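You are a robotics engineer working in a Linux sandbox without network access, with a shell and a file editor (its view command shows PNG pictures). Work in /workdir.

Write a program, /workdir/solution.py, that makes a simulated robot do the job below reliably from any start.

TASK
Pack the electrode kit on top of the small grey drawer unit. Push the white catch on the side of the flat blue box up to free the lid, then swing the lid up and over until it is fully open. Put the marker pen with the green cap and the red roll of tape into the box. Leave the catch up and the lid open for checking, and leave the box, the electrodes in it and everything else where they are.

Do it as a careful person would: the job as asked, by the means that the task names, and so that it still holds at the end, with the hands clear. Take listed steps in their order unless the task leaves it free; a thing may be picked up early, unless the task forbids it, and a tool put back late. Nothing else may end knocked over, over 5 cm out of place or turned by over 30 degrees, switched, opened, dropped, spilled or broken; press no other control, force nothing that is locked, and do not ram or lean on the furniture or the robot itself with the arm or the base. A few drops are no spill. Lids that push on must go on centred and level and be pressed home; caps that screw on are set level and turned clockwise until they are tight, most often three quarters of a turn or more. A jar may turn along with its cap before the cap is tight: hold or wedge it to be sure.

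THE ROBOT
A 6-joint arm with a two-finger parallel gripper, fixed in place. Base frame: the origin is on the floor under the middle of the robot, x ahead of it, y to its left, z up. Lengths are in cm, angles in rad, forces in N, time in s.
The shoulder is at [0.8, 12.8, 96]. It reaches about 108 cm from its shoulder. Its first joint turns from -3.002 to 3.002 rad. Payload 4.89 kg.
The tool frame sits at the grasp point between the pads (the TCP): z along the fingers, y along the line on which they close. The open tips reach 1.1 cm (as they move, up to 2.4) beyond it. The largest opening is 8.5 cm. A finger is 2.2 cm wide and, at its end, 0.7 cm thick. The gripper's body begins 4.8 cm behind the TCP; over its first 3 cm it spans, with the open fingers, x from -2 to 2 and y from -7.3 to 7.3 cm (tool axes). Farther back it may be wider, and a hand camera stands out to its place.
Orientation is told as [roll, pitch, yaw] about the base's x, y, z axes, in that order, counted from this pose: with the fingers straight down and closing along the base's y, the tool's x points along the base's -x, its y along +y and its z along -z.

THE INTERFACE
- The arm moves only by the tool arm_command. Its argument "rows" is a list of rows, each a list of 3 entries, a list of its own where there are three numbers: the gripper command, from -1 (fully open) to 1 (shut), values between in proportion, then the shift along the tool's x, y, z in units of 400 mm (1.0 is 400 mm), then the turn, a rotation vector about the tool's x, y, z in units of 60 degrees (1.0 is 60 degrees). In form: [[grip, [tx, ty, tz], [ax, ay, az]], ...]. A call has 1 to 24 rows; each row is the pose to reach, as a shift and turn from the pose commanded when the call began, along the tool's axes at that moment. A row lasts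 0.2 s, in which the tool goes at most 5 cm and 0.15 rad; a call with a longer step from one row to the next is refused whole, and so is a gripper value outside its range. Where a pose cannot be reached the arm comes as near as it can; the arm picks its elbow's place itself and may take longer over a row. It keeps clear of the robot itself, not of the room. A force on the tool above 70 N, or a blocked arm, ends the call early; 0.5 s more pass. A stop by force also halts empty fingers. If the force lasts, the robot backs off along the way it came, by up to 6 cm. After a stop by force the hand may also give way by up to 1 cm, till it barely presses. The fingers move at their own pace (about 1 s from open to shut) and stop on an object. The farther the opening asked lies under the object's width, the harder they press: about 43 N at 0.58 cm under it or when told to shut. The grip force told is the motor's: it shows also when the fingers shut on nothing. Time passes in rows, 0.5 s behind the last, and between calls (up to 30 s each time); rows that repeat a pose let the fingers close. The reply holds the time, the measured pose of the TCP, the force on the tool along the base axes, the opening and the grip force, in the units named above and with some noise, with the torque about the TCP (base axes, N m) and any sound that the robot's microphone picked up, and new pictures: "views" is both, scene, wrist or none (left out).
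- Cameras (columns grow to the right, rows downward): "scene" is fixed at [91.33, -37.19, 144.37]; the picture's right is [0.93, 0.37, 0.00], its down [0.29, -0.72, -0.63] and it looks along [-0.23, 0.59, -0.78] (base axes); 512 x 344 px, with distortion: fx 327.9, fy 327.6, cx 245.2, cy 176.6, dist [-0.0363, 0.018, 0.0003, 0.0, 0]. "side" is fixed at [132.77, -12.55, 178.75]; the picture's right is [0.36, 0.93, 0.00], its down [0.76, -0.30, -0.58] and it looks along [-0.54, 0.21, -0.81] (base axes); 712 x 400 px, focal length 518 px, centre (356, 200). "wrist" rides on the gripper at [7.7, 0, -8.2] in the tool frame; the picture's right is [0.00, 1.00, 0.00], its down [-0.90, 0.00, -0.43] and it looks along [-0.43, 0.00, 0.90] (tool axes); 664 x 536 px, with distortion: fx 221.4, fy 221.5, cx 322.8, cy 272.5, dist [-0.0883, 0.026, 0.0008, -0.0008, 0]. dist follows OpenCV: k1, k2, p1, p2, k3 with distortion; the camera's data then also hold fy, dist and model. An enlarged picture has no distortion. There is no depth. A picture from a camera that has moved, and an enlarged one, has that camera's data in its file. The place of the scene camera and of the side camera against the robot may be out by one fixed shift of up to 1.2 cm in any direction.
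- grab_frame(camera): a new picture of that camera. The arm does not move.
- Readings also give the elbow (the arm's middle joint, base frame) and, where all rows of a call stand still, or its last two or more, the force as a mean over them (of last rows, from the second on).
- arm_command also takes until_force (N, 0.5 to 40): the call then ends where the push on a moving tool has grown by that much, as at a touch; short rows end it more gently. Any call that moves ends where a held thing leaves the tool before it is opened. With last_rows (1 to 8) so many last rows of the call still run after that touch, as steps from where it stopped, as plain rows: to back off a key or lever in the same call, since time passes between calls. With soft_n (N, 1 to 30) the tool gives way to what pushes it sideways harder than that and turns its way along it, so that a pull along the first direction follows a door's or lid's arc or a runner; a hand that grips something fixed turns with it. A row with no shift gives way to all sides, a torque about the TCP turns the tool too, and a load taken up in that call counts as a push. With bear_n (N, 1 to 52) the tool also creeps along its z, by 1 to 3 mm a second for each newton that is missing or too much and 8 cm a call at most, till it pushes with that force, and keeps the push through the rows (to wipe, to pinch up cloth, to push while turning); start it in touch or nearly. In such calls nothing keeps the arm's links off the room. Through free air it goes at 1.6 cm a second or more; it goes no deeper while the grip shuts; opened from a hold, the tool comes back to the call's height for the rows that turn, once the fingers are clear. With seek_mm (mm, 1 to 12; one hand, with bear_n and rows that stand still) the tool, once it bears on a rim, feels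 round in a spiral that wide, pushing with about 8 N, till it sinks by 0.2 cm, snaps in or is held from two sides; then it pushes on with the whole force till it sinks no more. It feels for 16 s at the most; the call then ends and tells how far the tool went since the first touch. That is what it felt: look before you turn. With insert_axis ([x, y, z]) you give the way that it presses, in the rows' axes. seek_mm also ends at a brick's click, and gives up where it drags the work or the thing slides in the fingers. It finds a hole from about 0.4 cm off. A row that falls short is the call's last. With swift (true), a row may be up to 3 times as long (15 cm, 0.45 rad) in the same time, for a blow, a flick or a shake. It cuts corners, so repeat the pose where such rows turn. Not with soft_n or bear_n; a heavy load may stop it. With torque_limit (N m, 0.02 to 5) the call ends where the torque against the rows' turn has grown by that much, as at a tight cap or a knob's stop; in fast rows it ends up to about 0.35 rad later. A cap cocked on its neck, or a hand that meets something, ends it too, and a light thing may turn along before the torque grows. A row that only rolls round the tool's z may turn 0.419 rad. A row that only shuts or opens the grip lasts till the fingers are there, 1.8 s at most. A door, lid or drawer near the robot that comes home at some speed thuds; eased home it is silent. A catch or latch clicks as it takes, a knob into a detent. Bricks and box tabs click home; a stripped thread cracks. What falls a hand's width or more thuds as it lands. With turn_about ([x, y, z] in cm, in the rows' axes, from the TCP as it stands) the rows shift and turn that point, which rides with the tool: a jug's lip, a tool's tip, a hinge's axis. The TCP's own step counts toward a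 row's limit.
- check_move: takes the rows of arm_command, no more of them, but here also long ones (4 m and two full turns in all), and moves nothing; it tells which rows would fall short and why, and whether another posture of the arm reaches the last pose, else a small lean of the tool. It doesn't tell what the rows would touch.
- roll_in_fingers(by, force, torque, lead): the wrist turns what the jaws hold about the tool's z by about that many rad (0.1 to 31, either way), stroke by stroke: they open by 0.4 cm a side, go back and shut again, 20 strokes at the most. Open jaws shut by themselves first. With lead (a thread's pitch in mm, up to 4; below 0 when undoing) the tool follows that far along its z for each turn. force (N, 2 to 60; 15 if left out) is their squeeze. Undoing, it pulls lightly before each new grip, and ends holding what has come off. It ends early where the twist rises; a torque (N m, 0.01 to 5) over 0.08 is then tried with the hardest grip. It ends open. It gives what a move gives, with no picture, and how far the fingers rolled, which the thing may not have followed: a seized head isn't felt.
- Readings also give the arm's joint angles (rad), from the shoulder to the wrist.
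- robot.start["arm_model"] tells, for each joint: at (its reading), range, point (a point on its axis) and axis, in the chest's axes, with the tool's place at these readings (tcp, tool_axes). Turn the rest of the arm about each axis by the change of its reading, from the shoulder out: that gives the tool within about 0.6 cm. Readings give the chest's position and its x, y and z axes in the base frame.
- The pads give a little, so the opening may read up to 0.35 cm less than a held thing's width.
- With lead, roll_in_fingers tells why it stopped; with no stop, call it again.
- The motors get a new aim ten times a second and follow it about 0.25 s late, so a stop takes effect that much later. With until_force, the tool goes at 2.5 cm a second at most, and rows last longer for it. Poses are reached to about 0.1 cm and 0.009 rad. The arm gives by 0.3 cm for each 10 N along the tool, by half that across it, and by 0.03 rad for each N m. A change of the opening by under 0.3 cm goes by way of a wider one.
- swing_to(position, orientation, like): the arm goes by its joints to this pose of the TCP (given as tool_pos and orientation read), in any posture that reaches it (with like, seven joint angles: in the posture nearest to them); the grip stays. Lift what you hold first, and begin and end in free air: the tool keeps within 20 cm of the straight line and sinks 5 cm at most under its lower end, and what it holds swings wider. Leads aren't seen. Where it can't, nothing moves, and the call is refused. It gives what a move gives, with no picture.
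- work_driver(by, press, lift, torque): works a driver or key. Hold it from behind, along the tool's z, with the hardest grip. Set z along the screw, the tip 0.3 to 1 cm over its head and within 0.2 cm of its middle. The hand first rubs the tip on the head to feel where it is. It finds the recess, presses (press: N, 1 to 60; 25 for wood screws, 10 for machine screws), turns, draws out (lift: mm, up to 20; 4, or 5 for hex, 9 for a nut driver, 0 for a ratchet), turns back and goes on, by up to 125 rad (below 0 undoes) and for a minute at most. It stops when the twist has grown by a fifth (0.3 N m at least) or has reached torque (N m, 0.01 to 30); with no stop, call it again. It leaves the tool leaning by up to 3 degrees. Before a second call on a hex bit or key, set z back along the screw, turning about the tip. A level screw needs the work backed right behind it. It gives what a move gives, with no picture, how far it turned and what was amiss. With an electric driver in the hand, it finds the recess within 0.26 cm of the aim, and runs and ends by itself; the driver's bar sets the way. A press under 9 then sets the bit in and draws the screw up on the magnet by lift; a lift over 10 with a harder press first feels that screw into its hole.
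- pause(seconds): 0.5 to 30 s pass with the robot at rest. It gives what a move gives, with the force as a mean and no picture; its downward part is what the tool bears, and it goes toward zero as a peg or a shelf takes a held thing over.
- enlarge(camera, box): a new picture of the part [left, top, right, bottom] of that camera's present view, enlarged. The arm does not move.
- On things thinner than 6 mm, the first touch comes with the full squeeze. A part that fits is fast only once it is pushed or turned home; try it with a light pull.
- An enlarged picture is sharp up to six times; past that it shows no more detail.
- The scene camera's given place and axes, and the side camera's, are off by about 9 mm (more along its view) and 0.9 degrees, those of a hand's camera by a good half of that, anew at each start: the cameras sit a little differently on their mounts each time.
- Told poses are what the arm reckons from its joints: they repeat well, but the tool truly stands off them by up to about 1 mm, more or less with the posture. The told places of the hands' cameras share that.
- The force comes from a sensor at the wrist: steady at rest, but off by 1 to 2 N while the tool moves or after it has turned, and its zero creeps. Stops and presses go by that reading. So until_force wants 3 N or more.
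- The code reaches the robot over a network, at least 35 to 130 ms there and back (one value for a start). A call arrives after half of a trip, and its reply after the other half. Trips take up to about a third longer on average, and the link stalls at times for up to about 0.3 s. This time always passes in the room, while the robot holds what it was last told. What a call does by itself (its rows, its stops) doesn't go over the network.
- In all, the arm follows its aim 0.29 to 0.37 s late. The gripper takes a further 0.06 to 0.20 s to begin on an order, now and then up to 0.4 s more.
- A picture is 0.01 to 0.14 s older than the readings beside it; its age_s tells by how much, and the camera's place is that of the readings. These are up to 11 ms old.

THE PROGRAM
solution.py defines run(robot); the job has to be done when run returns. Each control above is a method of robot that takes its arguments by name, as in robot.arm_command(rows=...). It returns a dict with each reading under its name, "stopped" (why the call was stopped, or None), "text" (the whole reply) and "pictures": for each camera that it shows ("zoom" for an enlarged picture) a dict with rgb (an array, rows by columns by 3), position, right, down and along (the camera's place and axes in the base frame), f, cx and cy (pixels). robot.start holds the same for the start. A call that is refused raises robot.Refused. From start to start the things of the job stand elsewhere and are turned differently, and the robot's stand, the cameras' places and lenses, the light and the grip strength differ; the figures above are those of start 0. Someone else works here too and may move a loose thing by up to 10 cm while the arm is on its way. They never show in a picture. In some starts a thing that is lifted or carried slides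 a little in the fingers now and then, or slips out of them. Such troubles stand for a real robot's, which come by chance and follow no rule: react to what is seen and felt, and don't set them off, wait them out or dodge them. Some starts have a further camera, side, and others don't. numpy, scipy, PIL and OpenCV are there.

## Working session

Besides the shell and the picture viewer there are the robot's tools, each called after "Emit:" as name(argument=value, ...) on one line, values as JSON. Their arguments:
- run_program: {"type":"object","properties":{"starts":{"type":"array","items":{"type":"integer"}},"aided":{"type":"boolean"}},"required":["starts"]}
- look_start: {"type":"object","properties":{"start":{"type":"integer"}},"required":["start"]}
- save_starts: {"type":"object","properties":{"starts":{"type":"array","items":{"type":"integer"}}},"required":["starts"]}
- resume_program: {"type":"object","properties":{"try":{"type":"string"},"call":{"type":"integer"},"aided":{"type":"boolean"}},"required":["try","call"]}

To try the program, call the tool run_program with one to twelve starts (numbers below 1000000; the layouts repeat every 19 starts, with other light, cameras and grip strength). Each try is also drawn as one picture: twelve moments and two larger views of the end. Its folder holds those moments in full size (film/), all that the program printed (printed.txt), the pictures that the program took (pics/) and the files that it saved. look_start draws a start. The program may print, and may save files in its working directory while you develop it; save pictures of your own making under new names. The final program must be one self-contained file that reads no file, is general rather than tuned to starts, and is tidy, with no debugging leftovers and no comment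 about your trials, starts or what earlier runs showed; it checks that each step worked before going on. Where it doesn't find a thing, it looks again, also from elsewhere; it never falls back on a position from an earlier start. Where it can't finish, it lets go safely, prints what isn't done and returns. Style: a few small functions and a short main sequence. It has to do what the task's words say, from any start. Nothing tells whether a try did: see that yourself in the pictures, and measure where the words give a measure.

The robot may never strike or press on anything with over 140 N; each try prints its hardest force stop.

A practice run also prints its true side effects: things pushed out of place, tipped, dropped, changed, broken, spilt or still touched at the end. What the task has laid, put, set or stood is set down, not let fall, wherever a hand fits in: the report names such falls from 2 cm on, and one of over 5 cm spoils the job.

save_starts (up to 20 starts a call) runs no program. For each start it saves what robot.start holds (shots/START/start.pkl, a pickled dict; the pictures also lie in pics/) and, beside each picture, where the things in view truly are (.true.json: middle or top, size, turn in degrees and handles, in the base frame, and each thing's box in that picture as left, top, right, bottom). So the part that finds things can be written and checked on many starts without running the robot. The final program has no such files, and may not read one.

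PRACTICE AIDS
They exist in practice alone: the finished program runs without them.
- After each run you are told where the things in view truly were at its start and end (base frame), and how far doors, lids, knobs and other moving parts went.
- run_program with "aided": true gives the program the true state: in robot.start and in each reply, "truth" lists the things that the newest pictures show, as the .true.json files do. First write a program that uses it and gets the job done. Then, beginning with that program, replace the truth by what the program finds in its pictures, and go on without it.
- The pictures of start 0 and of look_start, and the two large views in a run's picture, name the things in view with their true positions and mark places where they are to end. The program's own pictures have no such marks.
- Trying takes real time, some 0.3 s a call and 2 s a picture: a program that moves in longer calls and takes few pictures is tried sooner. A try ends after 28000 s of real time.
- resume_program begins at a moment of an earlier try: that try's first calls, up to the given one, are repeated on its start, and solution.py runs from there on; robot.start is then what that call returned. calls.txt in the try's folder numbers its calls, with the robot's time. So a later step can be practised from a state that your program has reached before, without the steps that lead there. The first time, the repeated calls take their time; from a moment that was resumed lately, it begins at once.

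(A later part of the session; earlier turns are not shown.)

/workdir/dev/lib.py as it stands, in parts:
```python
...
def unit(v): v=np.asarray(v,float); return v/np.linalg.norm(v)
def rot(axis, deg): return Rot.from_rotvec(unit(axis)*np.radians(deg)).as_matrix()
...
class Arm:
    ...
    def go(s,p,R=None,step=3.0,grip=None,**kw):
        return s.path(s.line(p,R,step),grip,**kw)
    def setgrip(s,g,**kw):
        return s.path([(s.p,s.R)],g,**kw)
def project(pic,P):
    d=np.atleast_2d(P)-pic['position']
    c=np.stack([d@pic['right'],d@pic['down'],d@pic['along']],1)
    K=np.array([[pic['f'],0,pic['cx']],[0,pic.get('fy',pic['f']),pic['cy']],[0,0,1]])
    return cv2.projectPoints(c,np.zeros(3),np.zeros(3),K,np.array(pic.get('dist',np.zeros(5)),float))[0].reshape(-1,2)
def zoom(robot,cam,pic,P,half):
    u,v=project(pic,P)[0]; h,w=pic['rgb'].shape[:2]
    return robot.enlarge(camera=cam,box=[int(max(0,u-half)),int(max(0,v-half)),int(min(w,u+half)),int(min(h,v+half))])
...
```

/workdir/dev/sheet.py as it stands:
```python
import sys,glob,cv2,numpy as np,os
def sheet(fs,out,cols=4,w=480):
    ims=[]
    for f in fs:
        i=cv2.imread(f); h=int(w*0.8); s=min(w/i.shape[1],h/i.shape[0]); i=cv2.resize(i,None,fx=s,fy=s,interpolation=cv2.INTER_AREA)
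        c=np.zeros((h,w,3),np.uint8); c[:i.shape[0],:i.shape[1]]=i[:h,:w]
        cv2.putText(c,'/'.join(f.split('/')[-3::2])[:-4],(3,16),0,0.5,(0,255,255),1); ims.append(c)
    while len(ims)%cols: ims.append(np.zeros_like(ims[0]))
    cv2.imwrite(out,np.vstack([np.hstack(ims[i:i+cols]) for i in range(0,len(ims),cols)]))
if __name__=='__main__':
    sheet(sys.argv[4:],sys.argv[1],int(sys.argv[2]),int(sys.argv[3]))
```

```bash
cd /workdir; python3 - <<'EOF'
import re
for l in open('runs/003_start0/printed.txt'):
    if l.startswith("{'elec"):
        d=eval(l); print('   ',{k:d.get(k) for k in ['electrode box catch','electrode box lid','electrode box']})
    else: print(l.rstrip()[:700])
EOF
python3 dev/sheet.py v/a.png 5 400 $(ls runs/003_start0/pics/*.png | grep -v 000_)
```

```text
{'stopped': None, 'text': 'would fall short: row 1, 2 (row 1: joint 3 at its end (1 is at the shoulder); short by 7.5 cm and 0.0 rad; another posture of the arm reaches the last pose)', 'would fall short': 'row 1, 2 (row 1: joint 3 at its end (1 is at the shoulder); short by 7.5 cm and 0.0 rad; another posture of the arm reaches the last pose)', 'truth': [{'name': 'electrode box catch', 'centre': [76.6, 17.0, 65.6], 'handles': [[76.5, 16.8, 66.0]], 'moves': 'turns', 'axis': [0.0, 0.0, 1.0], 'pivot': [76.5, 16.8, 64.9], 'now': -0.0, 'shut_open': [0.0, 90.0]}, {'name': 'electrode box lid', 'centre': [85.9, 20.6, 64.6], 'handles': [[82.3, 13.8, 64.7]], 'moves': 'turns', 'axis': [-0.89, 0.46, 0.
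{'stopped': None, 'text': 'every row is in reach', 'every row is in reach': '', 'truth': [{'name': 'electrode box catch', 'centre': [76.6, 17.0, 65.6], 'handles': [[76.5, 16.8, 66.0]], 'moves': 'turns', 'axis': [0.0, 0.0, 1.0], 'pivot': [76.5, 16.8, 64.9], 'now': -0.0, 'shut_open': [0.0, 90.0]}, {'name': 'electrode box lid', 'centre': [85.9, 20.6, 64.6], 'handles': [[82.3, 13.8, 64.7]], 'moves': 'turns', 'axis': [-0.89, 0.46, 0.0], 'pivot': [89.3, 27.1, 64.4], 'now': -0.0, 'shut_open': [0.0, 105.0]}, {'name': 'marker pen', 'centre': [77.7, -2.8, 60.9], 'size': [13.5, 2.0, 1.8], 'yaw': -56.0, 'tilt': 0, 'foot_top_z': [60.0, 61.8]}, {'name': 'electrode box', 'centre': [85.5, 20.0, 62.5], 'size
call t 4.2 pos [76.49, 16.84, 74.92] aim [76.5 16.8 74.9] ori [0.003, 0.0, 1.077] F [1.3, -0.4, -0.4] T [-0.02, 0.21, -0.05] w 2.92 0.2 stop None
    {'electrode box catch': ([76.6, 17.0, 65.6], -0.0, None), 'electrode box lid': ([85.9, 20.6, 64.6], -0.0, None), 'electrode box': ([85.5, 20.0, 62.5], None, 152.0)}
    {'electrode box catch': ([76.6, 17.0, 65.6], -0.0, None), 'electrode box lid': ([85.9, 20.6, 64.6], -0.0, None), 'electrode box': ([85.5, 20.0, 62.5], None, 152.0)}
    {'electrode box catch': ([76.6, 17.0, 65.6], -0.0, None), 'electrode box lid': ([85.9, 20.6, 64.6], -0.0, None), 'electrode box': ([85.5, 20.0, 62.5], None, 152.0)}
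call t 7.9 pos [76.49, 16.84, 68.09] aim [76.5 16.8 68.1] ori [0.002, 0.0, 1.077] F [0.0, 0.3, 0.6] T [-0.03, -0.01, 0.0] w 2.92 0.1 stop None
    {'electrode box catch': ([76.6, 17.0, 65.6], -0.0, None), 'electrode box lid': ([85.9, 20.6, 64.6], -0.0, None), 'electrode box': ([85.5, 20.0, 62.5], None, 152.0)}
    {'electrode box catch': ([76.6, 17.0, 65.6], -0.0, None), 'electrode box lid': ([85.9, 20.6, 64.6], -0.0, None), 'electrode box': ([85.5, 20.0, 62.5], None, 152.0)}
    {'electrode box catch': ([76.6, 17.0, 65.6], -0.0, None), 'electrode box lid': ([85.9, 20.6, 64.6], -0.0, None), 'electrode box': ([85.5, 20.0, 62.5], None, 152.0)}
call t 9.8 pos [76.48, 16.84, 68.09] aim [76.5 16.8 68.1] ori [0.002, 0.0, 1.078] F [-0.1, 0.1, 0.6] T [0.15, 0.01, 0.04] w 0.52 40.5 stop None
    {'electrode box catch': ([76.6, 17.1, 65.6], -0.0, None), 'electrode box lid': ([85.8, 20.6, 64.6], -0.0, None), 'electrode box': ([85.5, 20.0, 62.5], None, 152.0)}
call t 14.2 pos [76.5, 16.82, 68.09] aim [76.5 16.8 68.1] ori [0.002, 0.0, 2.651] F [0.7, -0.5, -0.5] T [-0.08, 0.13, -0.04] w 0.48 40.7 stop None
    {'electrode box catch': ([76.3, 16.9, 65.6], 89.7, None), 'electrode box lid': ([85.8, 20.6, 64.6], -0.0, None), 'electrode box': ([85.5, 20.0, 62.5], None, 152.0)}
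    {'electrode box catch': ([76.3, 16.9, 65.6], 89.7, None), 'electrode box lid': ([85.8, 20.6, 64.7], -0.0, None), 'electrode box': ([85.5, 20.0, 62.5], None, 152.0)}
call t 15.8 pos [76.5, 16.82, 68.09] aim [76.5 16.8 68.1] ori [0.002, 0.0, 2.651] F [1.0, -0.7, -0.3] T [0.01, 0.16, -0.04] w 2.08 0.0 stop None
call t 17.1 pos [76.51, 16.8, 74.88] aim [76.5 16.8 74.9] ori [0.002, 0.002, 2.651] F [1.3, -0.5, -0.1] T [0.0, 0.21, -0.06] w 2.08 0.2 stop None
    {'electrode box catch': ([76.2, 16.9, 65.6], 89.7, None), 'electrode box lid': ([85.8, 20.6, 64.6], -0.0, None), 'electrode box': ([85.5, 20.0, 62.5], None, 152.0)}
    {'electrode box catch': ([76.2, 16.9, 65.6], 89.7, None), 'electrode box lid': ([85.8, 20.6, 64.6], -0.0, None), 'electrode box': ([85.5, 20.0, 62.5], None, 152.0)}
call t 21.0 pos [79.97, 9.69, 71.06] aim [79.97  9.67 71.11] ori [0.004, -0.611, 1.079] F [-0.1, 0.6, 0.0] T [-0.05, -0.11, -0.02] w 0.0 34.8 stop None
call t 22.2 pos [79.97, 9.7, 67.11] aim [79.97  9.67 67.11] ori [0.002, -0.611, 1.08] F [-0.1, 0.6, 0.0] T [-0.04, -0.11, -0.01] w 0.0 34.2 stop None
    {'electrode box catch': ([76.2, 16.9, 65.6], 89.7, None), 'electrode box lid': ([85.8, 20.6, 64.6], -0.0, None), 'electrode box': ([85.5, 20.0, 62.5], None, 152.0)}
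    {'electrode box catch': ([76.2, 16.9, 65.6], 89.7, None), 'electrode box lid': ([85.8, 20.6, 64.6], -0.0, None), 'electrode box': ([85.5, 20.0, 62.5], None, 152.0)}
    {'electrode box catch': ([76.2, 16.9, 65.6], 89.7, None), 'electrode box lid': ([85.8, 20.6, 64.6], -0.0, None), 'electrode box': ([85.5, 20.0, 62.5], None, 152.0)}
call t 25.0 pos [81.3, 12.2, 63.8] aim [81.29 12.13 63.84] ori [0.002, -0.611, 1.08] F [-0.3, -0.2, -0.3] T [0.05, -0.04, -0.03] w 0.0 34.3 stop None
    {'electrode box catch': ([76.2, 16.9, 65.6], 89.7, None), 'electrode box lid': ([85.8, 20.6, 64.6], -0.0, None), 'electrode box': ([85.5, 20.0, 62.5], None, 152.0)}
    {'electrode box catch': ([76.2, 16.9, 65.6], 89.7, None), 'electrode box lid': ([85.8, 20.6, 64.6], -0.0, None), 'electrode box': ([85.5, 20.0, 62.5], None, 152.0)}
    {'electrode box catch': ([76.2, 16.9, 65.6], 89.7, None), 'electrode box lid': ([85.8, 20.6, 64.6], -0.0, None), 'electrode box': ([85.5, 20.0, 62.5], None, 152.0)}
call t 28.2 pos [81.84, 13.22, 70.55] aim [81.87 13.21 70.64] ori [0.002, -0.611, 1.08] F [-0.5, -0.1, -0.8] T [0.03, -0.03, -0.04] w 0.0 34.6 stop None
    {'electrode box catch': ([76.4, 17.0, 65.6], 89.7, None), 'electrode box lid': ([86.2, 21.3, 67.5], 22.9, None), 'electrode box': ([85.6, 20.1, 62.5], None, 152.0)}
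    {'electrode box catch': ([76.4, 17.0, 65.6], 89.7, None), 'electrode box lid': ([86.2, 21.3, 67.5], 23.0, None), 'electrode box': ([85.6, 20.1, 62.5], None, 152.0)}
call t 31.8 pos [84.1, 17.41, 76.07] aim [84.12 17.42 76.1 ] ori [0.002, -0.611, 1.078] F [-0.5, -0.6, -0.6] T [0.09, -0.06, -0.03] w 0.0 34.3 stop None
    {'electrode box catch': ([76.4, 17.1, 65.6], 89.7, None), 'electrode box lid': ([87.2, 23.3, 70.2], 50.1, None), 'electrode box': ([85.6, 20.2, 62.5], None, 152.0)}
    {'electrode box catch': ([76.4, 17.1, 65.6], 89.7, None), 'electrode box lid': ([87.2, 23.3, 70.2], 50.1, None), 'electrode box': ([85.6, 20.2, 62.5], None, 152.0)}
call t 35.3 pos [87.13, 23.13, 78.68] aim [87.14 23.07 78.73] ori [0.002, -0.611, 1.078] F [0.3, -0.4, -0.4] T [0.07, 0.05, 0.03] w 0.0 34.4 stop None
    {'electrode box catch': ([76.4, 17.1, 65.6], 89.7, None), 'electrode box lid': ([88.8, 26.3, 71.6], 79.5, None), 'electrode box': ([85.6, 20.2, 62.5], None, 152.0)}
    {'electrode box catch': ([76.4, 17.1, 65.6], 89.7, None), 'electrode box lid': ([88.8, 26.3, 71.6], 79.5, None), 'electrode box': ([85.6, 20.2, 62.5], None, 152.0)}
call t 37.7 pos [88.75, 26.17, 78.8] aim [88.77 26.11 78.88] ori [0.002, -0.611, 1.081] F [-0.4, -0.1, 0.0] T [0.01, -0.04, -0.03] w 0.0 34.9 stop None
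    {'electrode box catch': ([76.4, 17.1, 65.6], 89.7, None), 'electrode box lid': ([90.3, 29.1, 71.4], 105.0, None), 'electrode box': ([85.6, 20.2, 62.5], None, 152.0)}
    {'electrode box catch': ([76.4, 17.1, 65.6], 89.7, None), 'electrode box lid': ([90.3, 29.1, 71.4], 105.0, None), 'electrode box': ([85.6, 20.2, 62.5], None, 152.0)}
call t 39.4 pos [89.54, 27.62, 78.64] aim [89.57 27.61 78.62] ori [0.002, -0.611, 1.081] F [-0.9, 0.0, -0.2] T [0.0, -0.11, -0.08] w 0.0 34.1 stop None
    {'electrode box catch': ([76.4, 17.1, 65.6], 89.7, None), 'electrode box lid': ([90.3, 29.1, 71.4], 105.0, None), 'electrode box': ([85.6, 20.2, 62.5], None, 152.0)}
    {'electrode box catch': ([76.4, 17.1, 65.6], 89.7, None), 'electrode box lid': ([90.3, 29.1, 71.4], 105.0, None), 'electrode box': ([85.6, 20.2, 62.5], None, 152.0)}
call t 41.6 pos [83.59, 16.49, 82.52] aim [83.61 16.47 82.5 ] ori [0.0, -0.004, 1.077] F [0.3, -0.3, 0.1] T [0.0, 0.16, -0.02] w 8.52 0.0 stop None
    {'electrode box catch': ([76.4, 17.1, 65.6], 89.7, None), 'electrode box lid': ([90.3, 29.1, 71.4], 105.0, None), 'electrode box': ([85.6, 20.2, 62.5], None, 152.0)}
    {'electrode box catch': ([76.4, 17.1, 65.6], 89.7, None), 'electrode box lid': ([90.3, 29.1, 71.4], 105.0, None), 'electrode box': ([85.6, 20.2, 62.5], None, 152.0)}
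```

View /workdir/v/a.png

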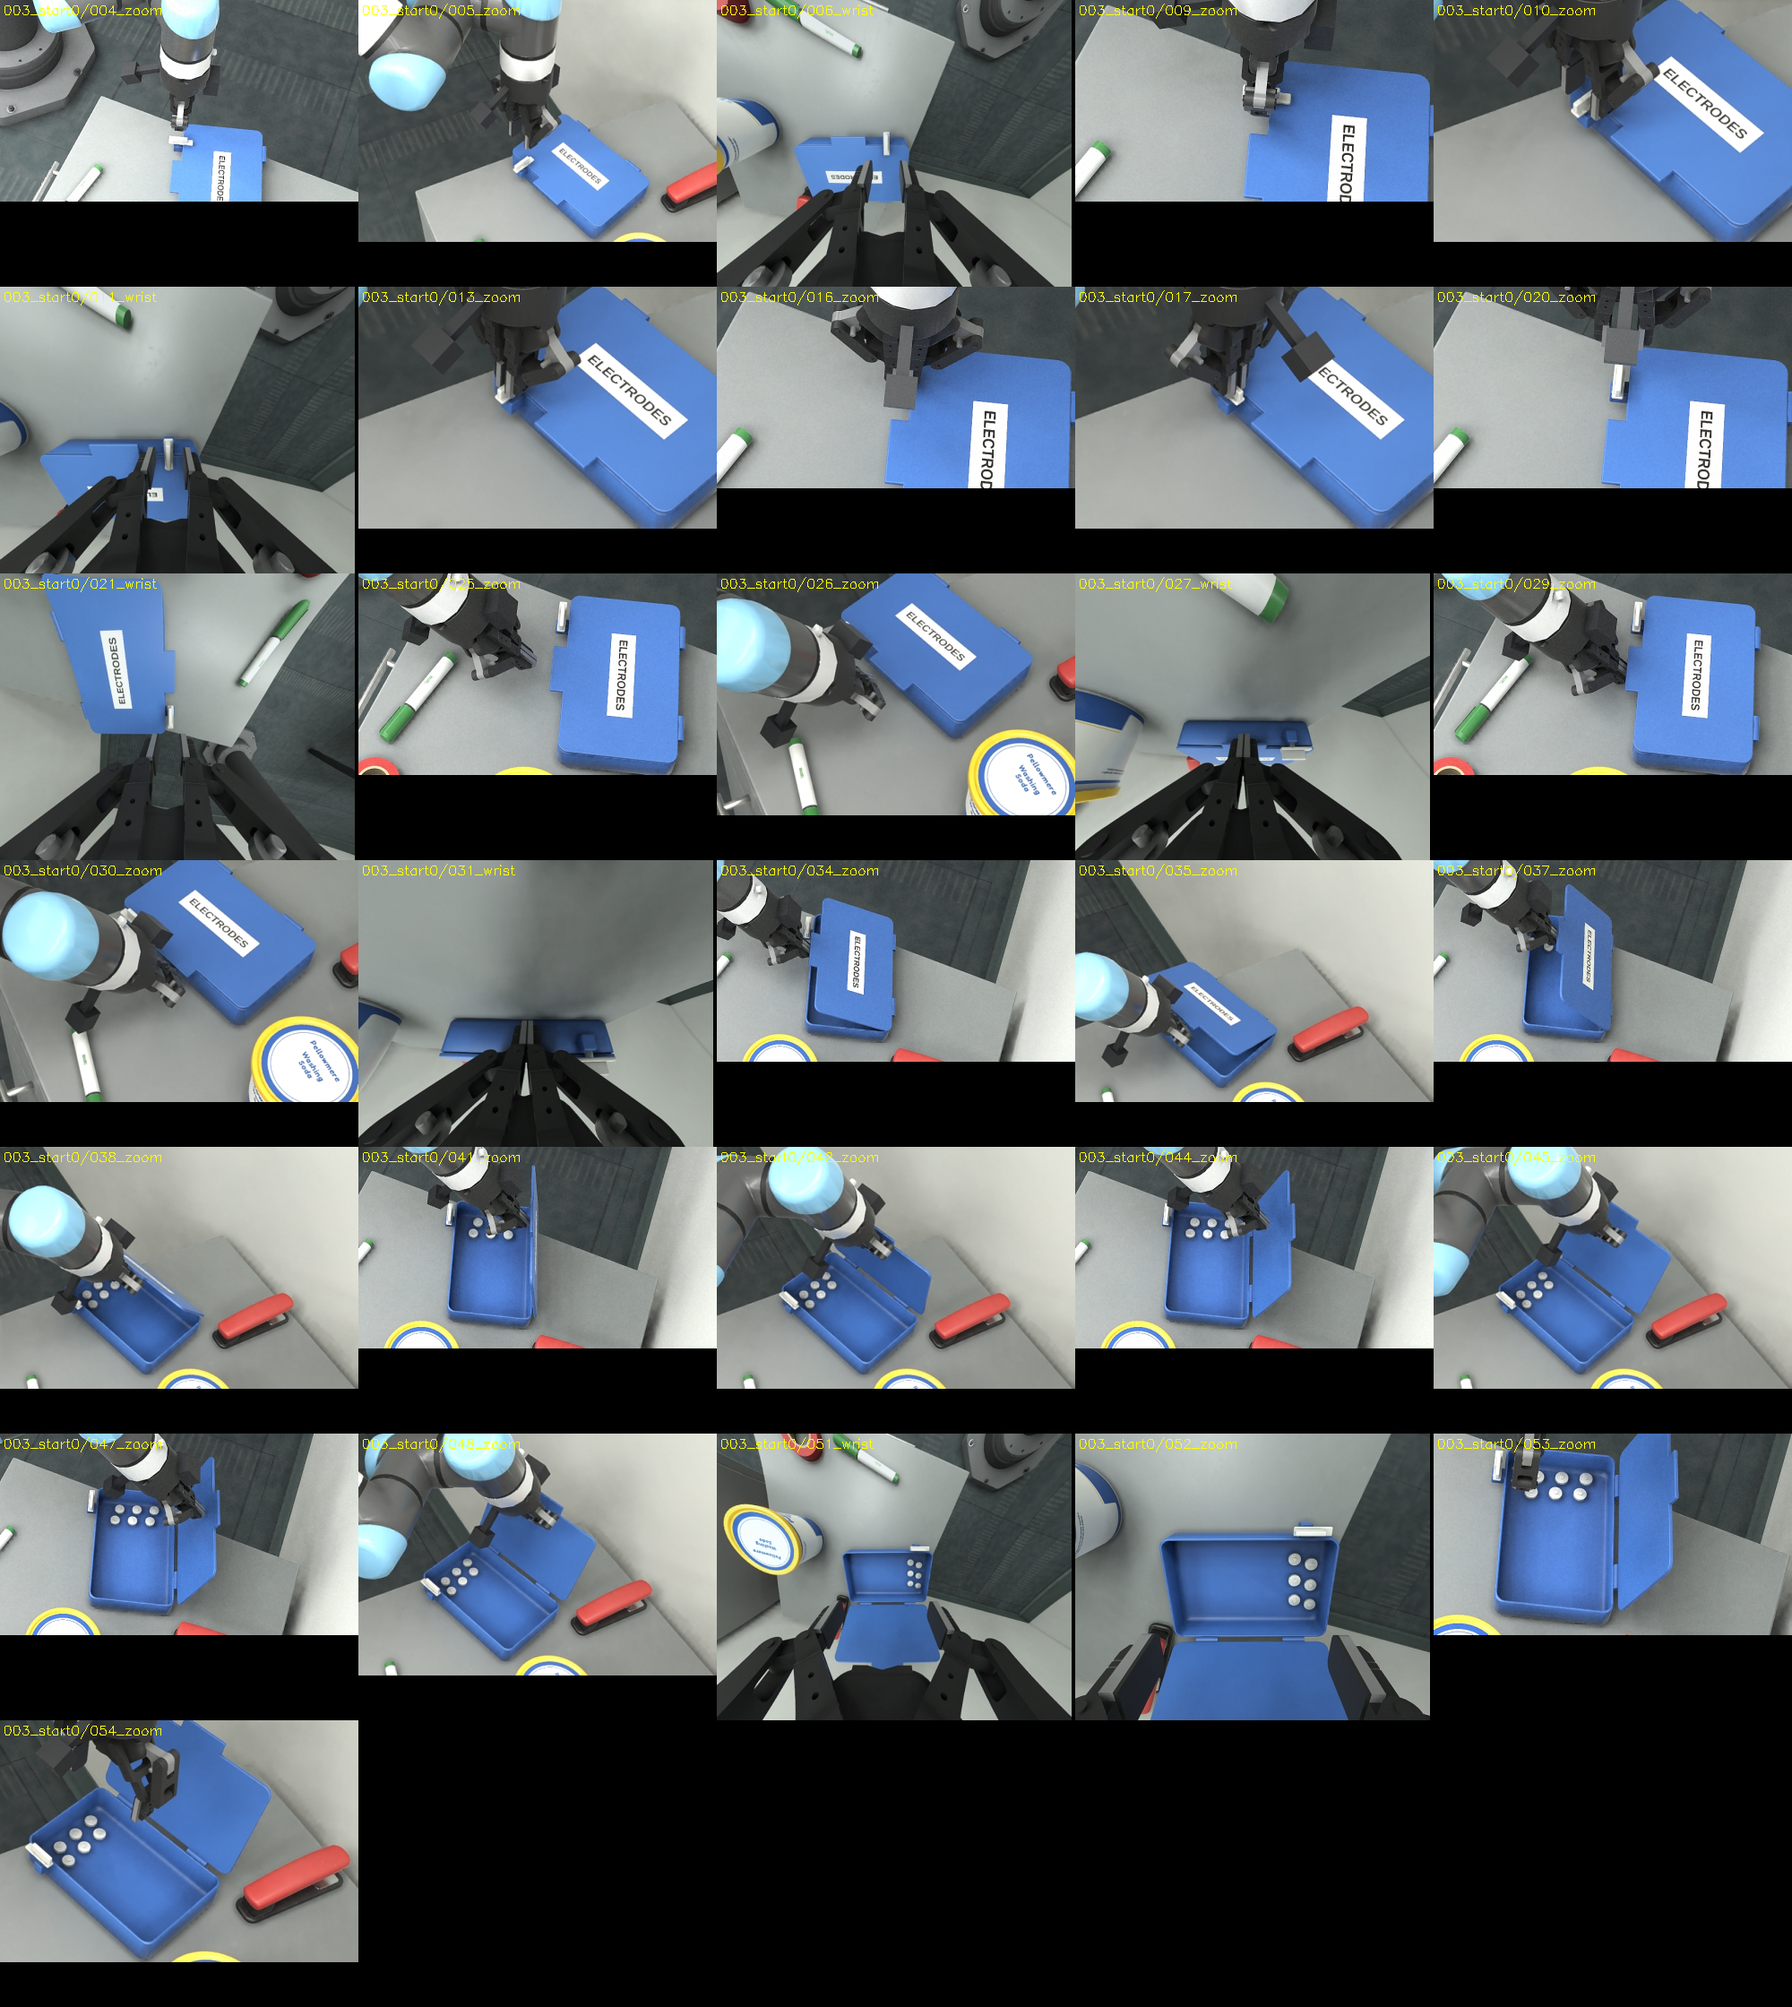

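```bash
cd /workdir; cat > dev/ortho.py <<'EOF'
import json,cv2,numpy as np
from lib import *
def load(f):
    d=json.load(open(f[:-4]+'.json'))
    for k in ('position','right','down','along'): d[k]=np.array(d[k],float)
    d['rgb']=cv2.imread(f)[:,:,::-1]
    return d
def ortho(pic,o,u,v,ur,vr,res):
    U,V=np.meshgrid(np.arange(*ur,res),np.arange(*vr,res))
    P=o+U[...,None]*u+V[...,None]*v
    q=project(pic,P.reshape(-1,3)).reshape(*U.shape,2).astype(np.float32)
    im=cv2.remap(np.ascontiguousarray(pic['rgb'][:,:,::-1]),q[...,0],q[...,1],cv2.INTER_LINEAR)
    return im
def grid(im,ur,vr,res):
    im=im.copy()
    for x in range(int(np.ceil(ur[0])),int(ur[1])+1):
        px=int(round((x-ur[0])/res)); cv2.putText(im,str(x),(px,12),0,0.4,(0,255,255),1)
        for y in range(int(np.ceil(vr[0])),int(vr[1])+1):
            py=int(round((y-vr[0])/res)); cv2.circle(im,(px,py),1,(0,0,255),-1)
            if x==int(np.ceil(ur[0])): cv2.putText(im,str(y),(0,py),0,0.4,(0,255,255),1)
    return im
EOF
cd dev; python3 - <<'EOF'
from ortho import *
import glob
# box-frame offsets from all starts
rows=[]
for s in range(19):
    T={t['name']:t for t in json.load(open(f'../shots/{s}/pics/000_side.true.json'))['things']}
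    c=np.array(T['electrode box']['centre']); H=np.array(T['electrode box lid']['pivot']); b=H-c; b[2]=0; b=unit(b); u=np.cross(Z,b)
    rows.append([[(np.array(p)-c)@u,(np.array(p)-c)@b] for p in (H,T['electrode box lid']['centre'],T['electrode box lid']['handles'][0],T['electrode box catch']['pivot'],T['electrode box catch']['centre'])])
print(np.mean(rows,0))
c=np.array([85.6,20.2,0]); u=np.array([np.cos(np.radians(152.2)),np.sin(np.radians(152.2)),0]); b=np.cross(u,Z)
for e in [[79.1,20.7],[80.4,23.6],[77.4,22.4],[78.7,25.3],[81.6,26.4],[79.9,28.1]]:
    d=np.r_[e,0]-c; print(round(d@u,2),round(d@b,2))
ur=(-12,12);vr=(-10,10)
p=load('../runs/002_start0/pics/004_zoom.png'); print({k:v for k,v in p.items() if k!='rgb'})
a=grid(ortho(p,np.array([85.5,20,64.9]),u,b,ur,vr,0.026),ur,vr,0.026)
p=load('../runs/003_start0/pics/052_zoom.png')
a2=grid(ortho(p,c+[0,0,64.4],u,b,ur,vr,0.026),ur,vr,0.026)
cv2.imwrite('../v/a.png',np.hstack([a,a2]))
EOF
```

```text
[[ 3.21203771e-17  8.02742019e+00]
 [-4.86963513e-03  7.16515835e-01]
 [ 1.85750766e-02 -6.98172489e+00]
 [ 6.50645874e+00 -6.97902396e+00]
 [ 6.51030788e+00 -6.76141905e+00]]
5.98 -2.59
6.19 0.58
8.28 -1.88
8.48 1.29
6.43 3.62
8.73 4.33
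{'position': array([84.31, 20.13, 97.01]), 'right': array([-0.8707,  0.4916, -0.0094]), 'down': array([0.4916, 0.8707, 0.0103]), 'along': array([ 0.0133,  0.0044, -0.9999]), 'f': 517.9, 'cx': 346.1, 'cy': 267.3, 'age_s': 0.108}
```

View /workdir/v/a.png

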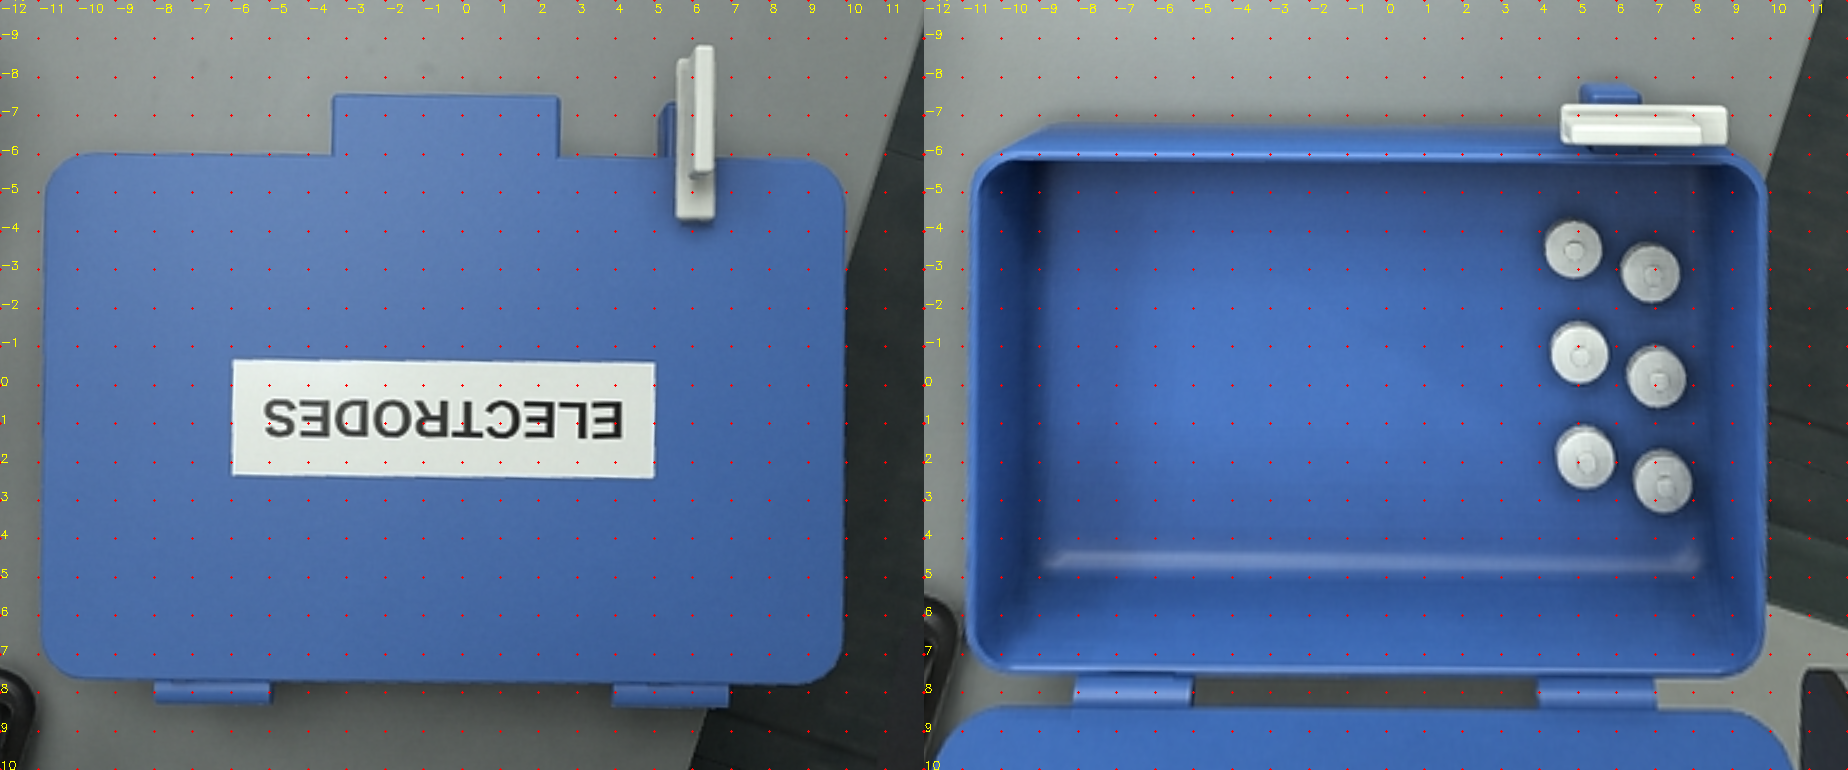

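```bash
cd /workdir/dev; python3 - <<'EOF'
from ortho import *
ims=[]
for s in (6,13):
  for z in (60,90):
    for cam in ('scene','side'):
        p=load(f'../shots/{s}/pics/000_{cam}.png')
        u=unit([1,1,0]); v=unit([1,-1,0])
        ur=(20,120); vr=(10,130)
        im=ortho(p,np.array([0,0,z]),u,v,ur,vr,0.2)
        im=cv2.convertScaleAbs(im,alpha=1.6)
        for x in range(20,120,10):
            cv2.putText(im,str(x),(int((x-20)/0.2),12),0,0.4,(0,255,255),1)
            for y in range(10,130,10):
                cv2.circle(im,(int((x-20)/0.2),int((y-10)/0.2)),2,(0,0,255),-1)
                if x==20: cv2.putText(im,str(y),(0,int((y-10)/0.2)),0,0.4,(0,255,255),1)
        ims.append(im)
cv2.imwrite('../v/a.png',np.vstack([np.hstack(ims[:4]),np.hstack(ims[4:])]))
EOF
```

```text
(no output)
```

View /workdir/v/a.png

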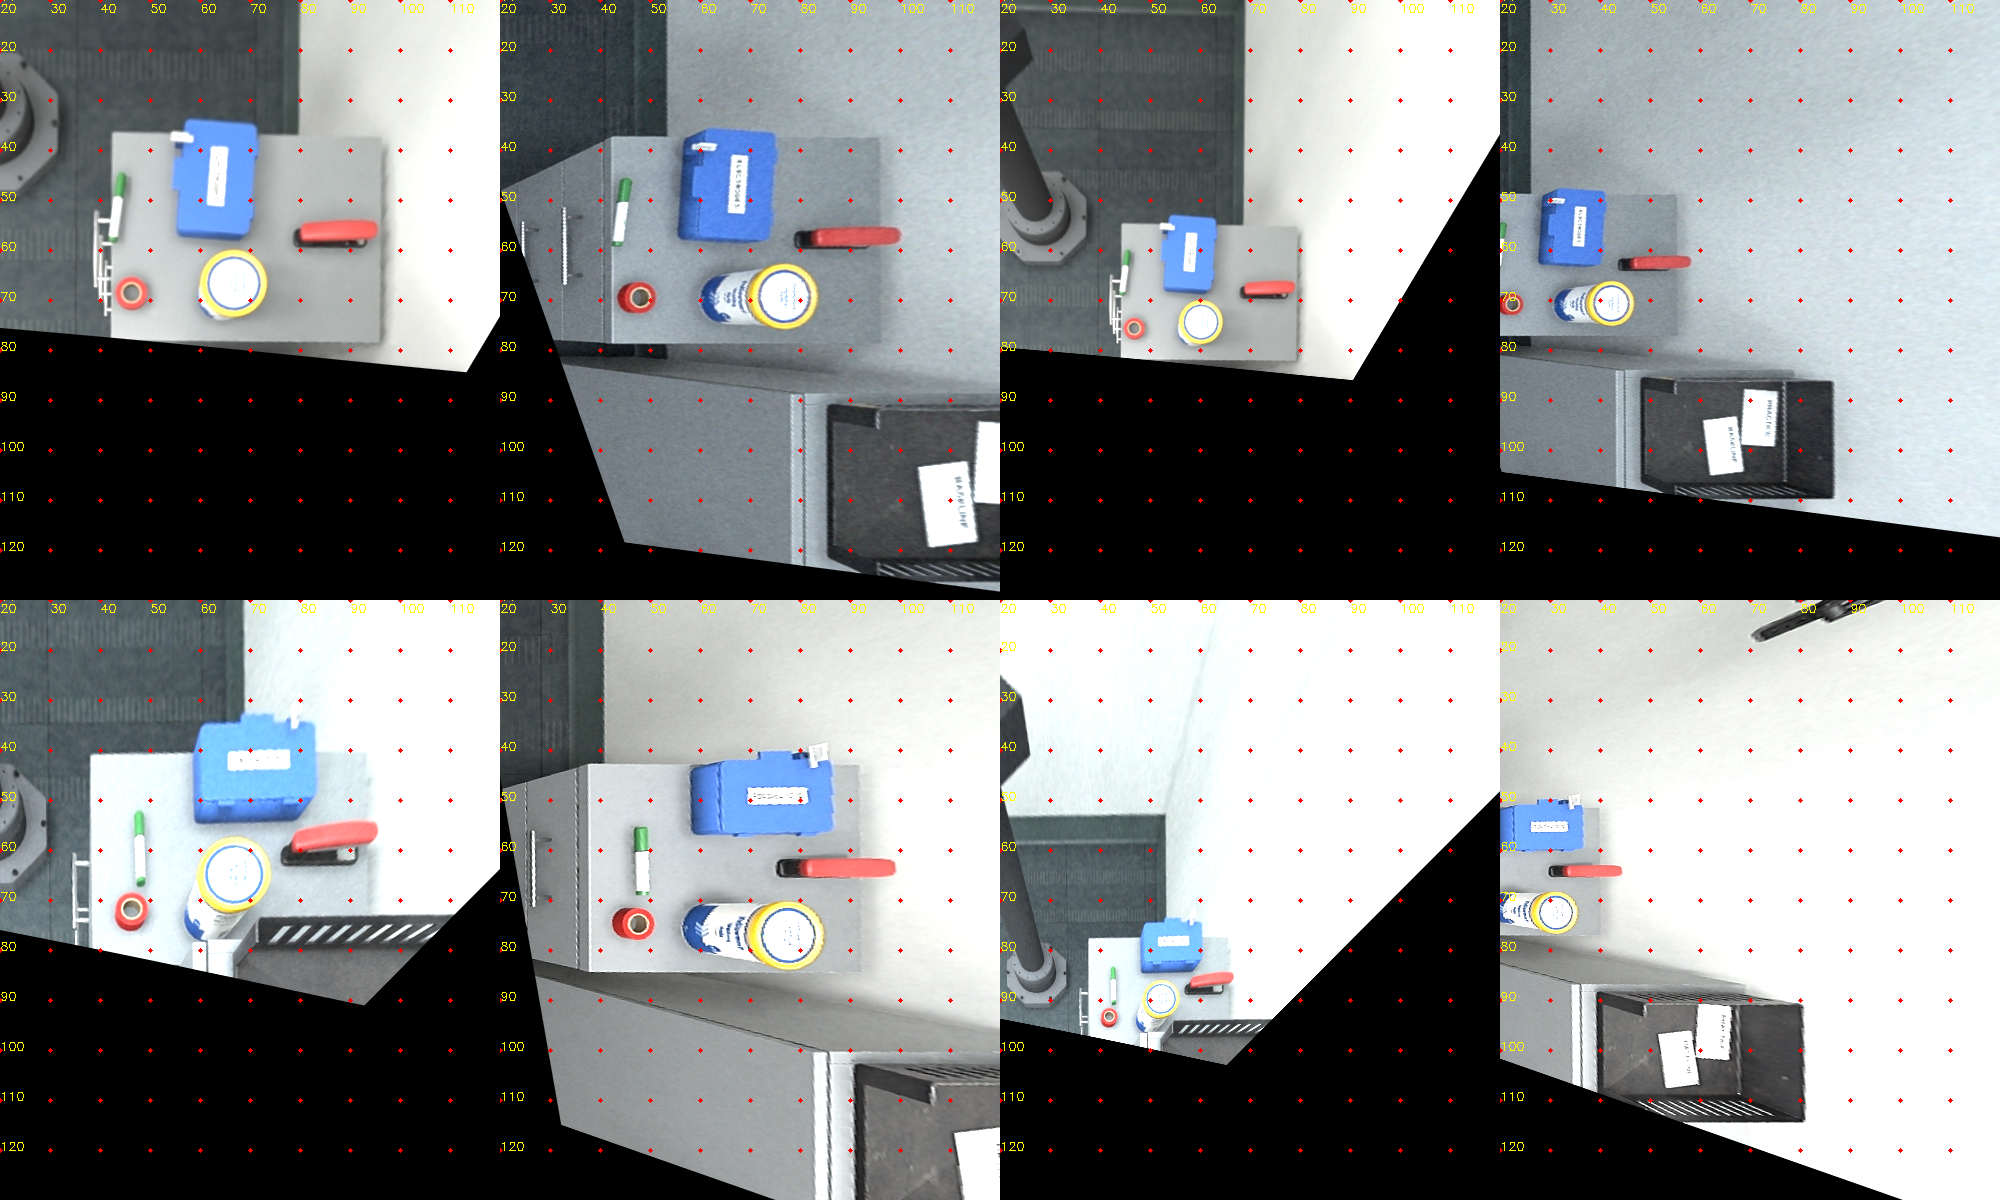

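```bash
cd /workdir; cat > dev/e3.py <<'EOF'
def run(robot):
    a=Arm(robot); pic=robot.start['pictures']['scene']
    P=np.array([68,5,92.]); d=unit(P-pic['position'])
    z=unit(-Z+d*d[2]); y=np.cross(z,d)
    out=[]
    R1=np.column_stack([d,y,z])
    R2=R1@rot(Z,-90)
    for R,gs in ((R1,(-1,0.3,1)),(R2,(1,))):
        a.go(P+z*7,R)
        for g in gs:
            a.setgrip(g)
            r=zoom(robot,'scene',pic,P,85)
            out.append((r['pictures']['zoom'],a.mp,a.mR,a.w))
    pickle.dump(out,open('hand.pkl','wb'))
EOF
cat dev/lib.py dev/e3.py > solution.py
```

```text
(no output)
```

Emit:
run_program(starts=[0])

```text
start 0: the program ran to its end; ended at 13 s after 10 calls; force stops 0; side effects: none; picture: runs/004_start0/film.png
truly, at the start (base frame, cm): electrode box catch middle [76.6, 17.0, 65.6], turned to -0.0 degrees (shut 0.0, open 90.0); electrode box lid middle [85.9, 20.6, 64.6], turned to -0.0 degrees (shut 0.0, open 105.0); marker pen middle [77.7, -2.8, 60.9], turned -56.0 degrees; electrode box middle [85.5, 20.0, 62.5], turned 152.0 degrees; insulating tape middle [86.7, -11.2, 60.9], turned -151.0 degrees
truly, at the end (base frame, cm): electrode box catch middle [76.6, 17.0, 65.6], turned to -0.0 degrees (shut 0.0, open 90.0); electrode box lid middle [85.9, 20.6, 64.6], turned to -0.0 degrees (shut 0.0, open 105.0); marker pen middle [77.7, -2.8, 60.9], turned -56.0 degrees; electrode box middle [85.5, 20.0, 62.5], turned 152.0 degrees; insulating tape middle [86.7, -11.2, 60.9], turned -151.0 degrees; lid middle [99.8, 2.3, 70.6], turned -45.0 degrees; washing soda tub middle [99.8, 2.3, 65.4], turned -45.0 degrees; top drawer unit drawer middle [88.6, 8.0, 50.3], slid to 0.0 (shut 0.0, open 45.5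)
truly, parts that move: electrode box catch turns from 0 (shut) to 90 (open) degrees: -0 at the start, -0 to -0 on the way, -0 at the end; electrode box lid turns from 0 (shut) to 105 (open) degrees: -0 at the start, -0 to -0 on the way, -0 at the end; top drawer unit drawer slides from 0 (shut) to 455 (open) mm: 0 at the start, 0 to 0 on the way, 0 at the end
call t 3.8 pos [70.49, 0.47, 87.29] aim [70.49  0.49 87.26] ori [0.005, -0.824, -1.068] F [-1.1, 0.4, 2.1] T [0.26, -0.08, 0.15] w 8.52 0.2 stop None
call t 4.8 pos [70.5, 0.49, 87.27] aim [70.49  0.49 87.26] ori [0.005, -0.825, -1.068] F [-1.1, 0.1, 1.8] T [0.29, -0.07, 0.17] w 8.52 0.0 stop None
call t 6.7 pos [70.5, 0.49, 87.27] aim [70.49  0.49 87.26] ori [0.005, -0.825, -1.068] F [-0.8, 0.2, 1.4] T [0.23, -0.06, 0.15] w 3.0 0.0 stop None
call t 8.3 pos [70.5, 0.49, 87.27] aim [70.49  0.49 87.26] ori [0.005, -0.825, -1.068] F [-1.2, 0.2, 2.1] T [0.29, -0.08, 0.18] w 0.0 33.4 stop None
call t 12.0 pos [70.5, 0.49, 87.25] aim [70.49  0.49 87.26] ori [-0.824, 0.0, 0.508] F [0.2, -0.7, 1.3] T [0.16, 0.12, 0.02] w 0.0 32.9 stop None
call t 12.9 pos [70.5, 0.5, 87.25] aim [70.49  0.49 87.26] ori [-0.824, 0.0, 0.508] F [0.3, -0.7, 1.3] T [0.16, 0.13, 0.0] w 0.0 32.7 stop None
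```

```bash
cd /workdir/dev; python3 - <<'EOF'
from ortho import *
out=pickle.load(open('../runs/004_start0/hand.pkl','rb'))
ims=[]
for i,(pic,p,R,w) in enumerate(out):
    ur=(-12,12); vr=(-26,5)
    im=ortho(pic,p,R[:,1] if i<3 else R[:,0],R[:,2],ur,vr,0.04)
    im=(255*(im/255.)**0.5).astype(np.uint8)
    ims.append(grid(im,ur,vr,0.04))
cv2.imwrite('../v/a.png',np.vstack([np.hstack(ims[:2]),np.hstack(ims[2:])]))
EOF
```

```text
(no output)
```

View /workdir/v/a.png

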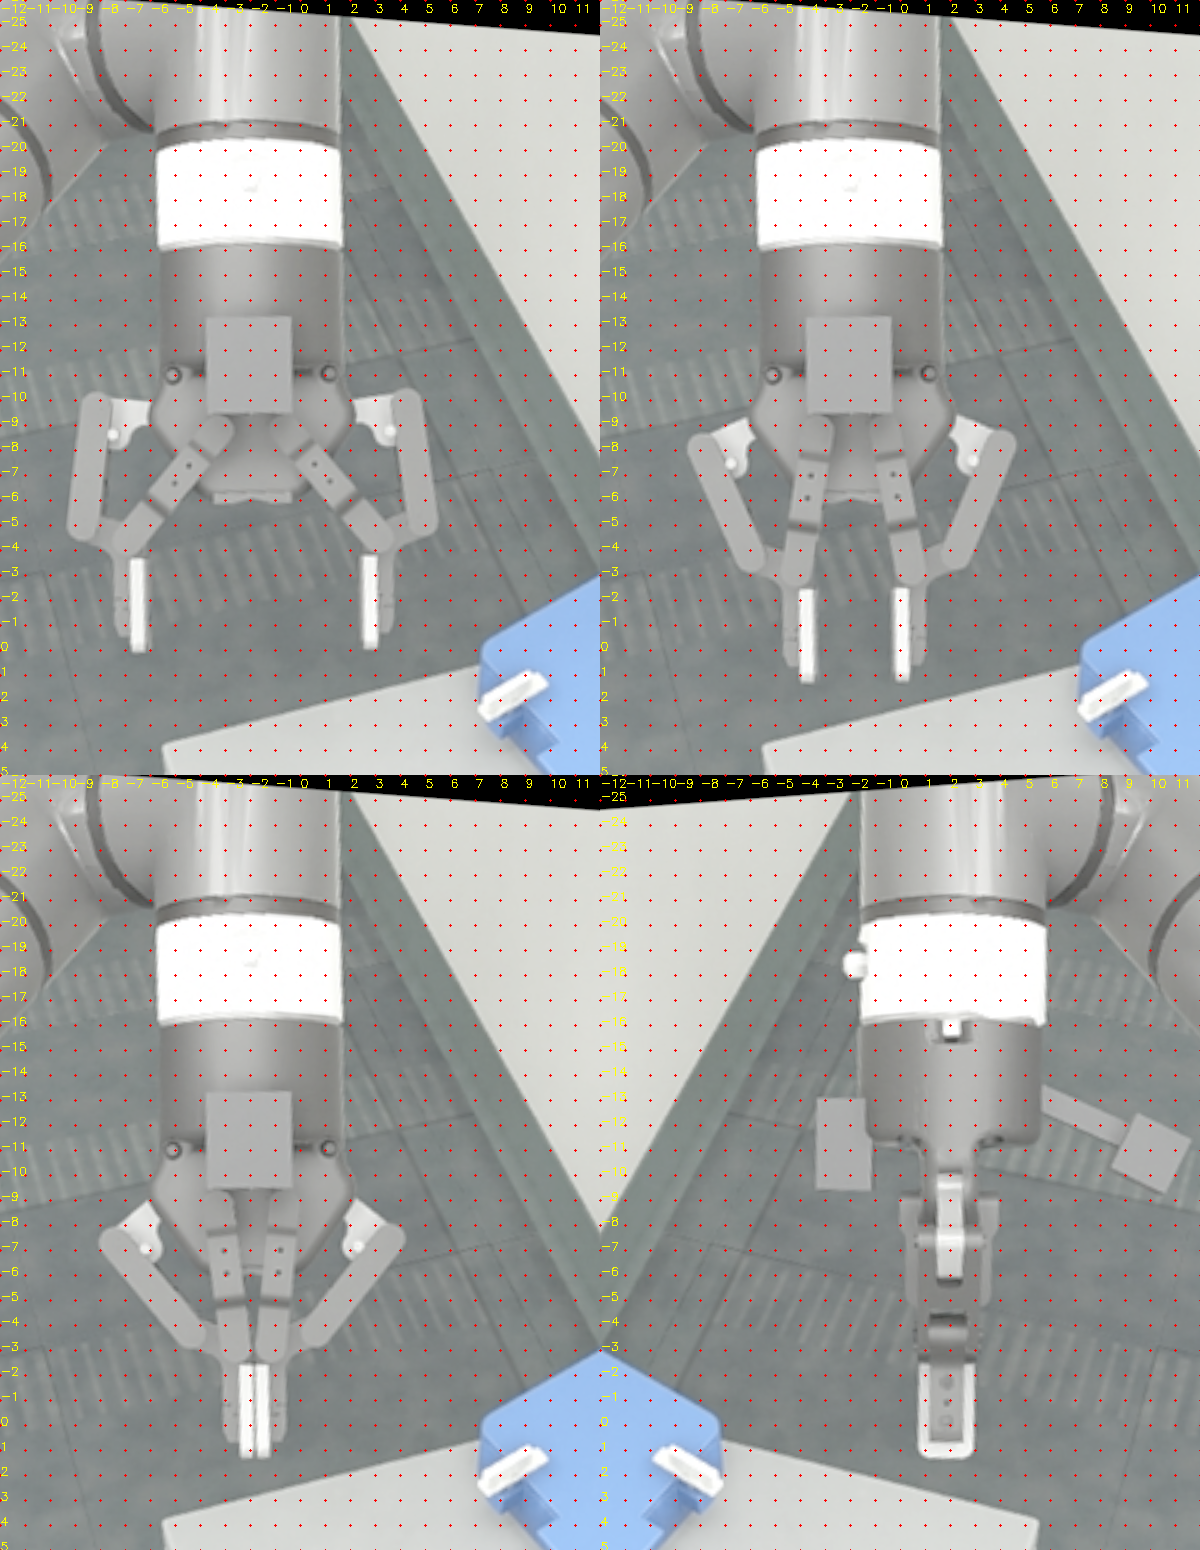

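```bash
cd /workdir; python3 dev/sheet.py v/a.png 5 360 $(for s in $(seq 0 18); do echo shots/$s/pics/000_wrist.png; done); cat runs/003_start0/calls.txt | head -3; python3 -c "
import json
for s in range(19):
    for c in ('wrist','scene'):
        d=json.load(open(f'shots/{s}/pics/000_{c}.json')); print(s,c,d['f'],d['cx'],d['cy'],d.get('dist'),d.get('model'),end=' | ')
    print()
" | head -6
```

```text
1 0.1 s check_move
2 0.2 s check_move
3 4.2 s arm_command
0 wrist 221.4 322.8 272.5 [-0.0883, 0.026, 0.0008, -0.0008, 0] radial | 0 scene 327.9 245.2 176.6 [-0.0363, 0.018, 0.0003, 0.0, 0] radial | 
1 wrist 221.4 322.8 272.5 [-0.0883, 0.026, 0.0008, -0.0008, 0] radial | 1 scene 386.6 245.2 176.6 [-0.0363, 0.018, 0.0003, 0.0, 0] radial | 
2 wrist 221.4 322.8 272.5 [-0.0883, 0.026, 0.0008, -0.0008, 0] radial | 2 scene 435.9 245.2 176.6 [-0.0363, 0.018, 0.0003, 0.0, 0] radial | 
3 wrist 221.4 322.8 272.5 [-0.0883, 0.026, 0.0008, -0.0008, 0] radial | 3 scene 458.9 245.2 176.6 [-0.0363, 0.018, 0.0003, 0.0, 0] radial | 
4 wrist 221.4 322.8 272.5 [-0.0883, 0.026, 0.0008, -0.0008, 0] radial | 4 scene 358.4 245.2 176.6 [-0.0363, 0.018, 0.0003, 0.0, 0] radial | 
5 wrist 221.4 322.8 272.5 [-0.0883, 0.026, 0.0008, -0.0008, 0] radial | 5 scene 406.6 245.2 176.6 [-0.0363, 0.018, 0.0003, 0.0, 0] radial | 
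```

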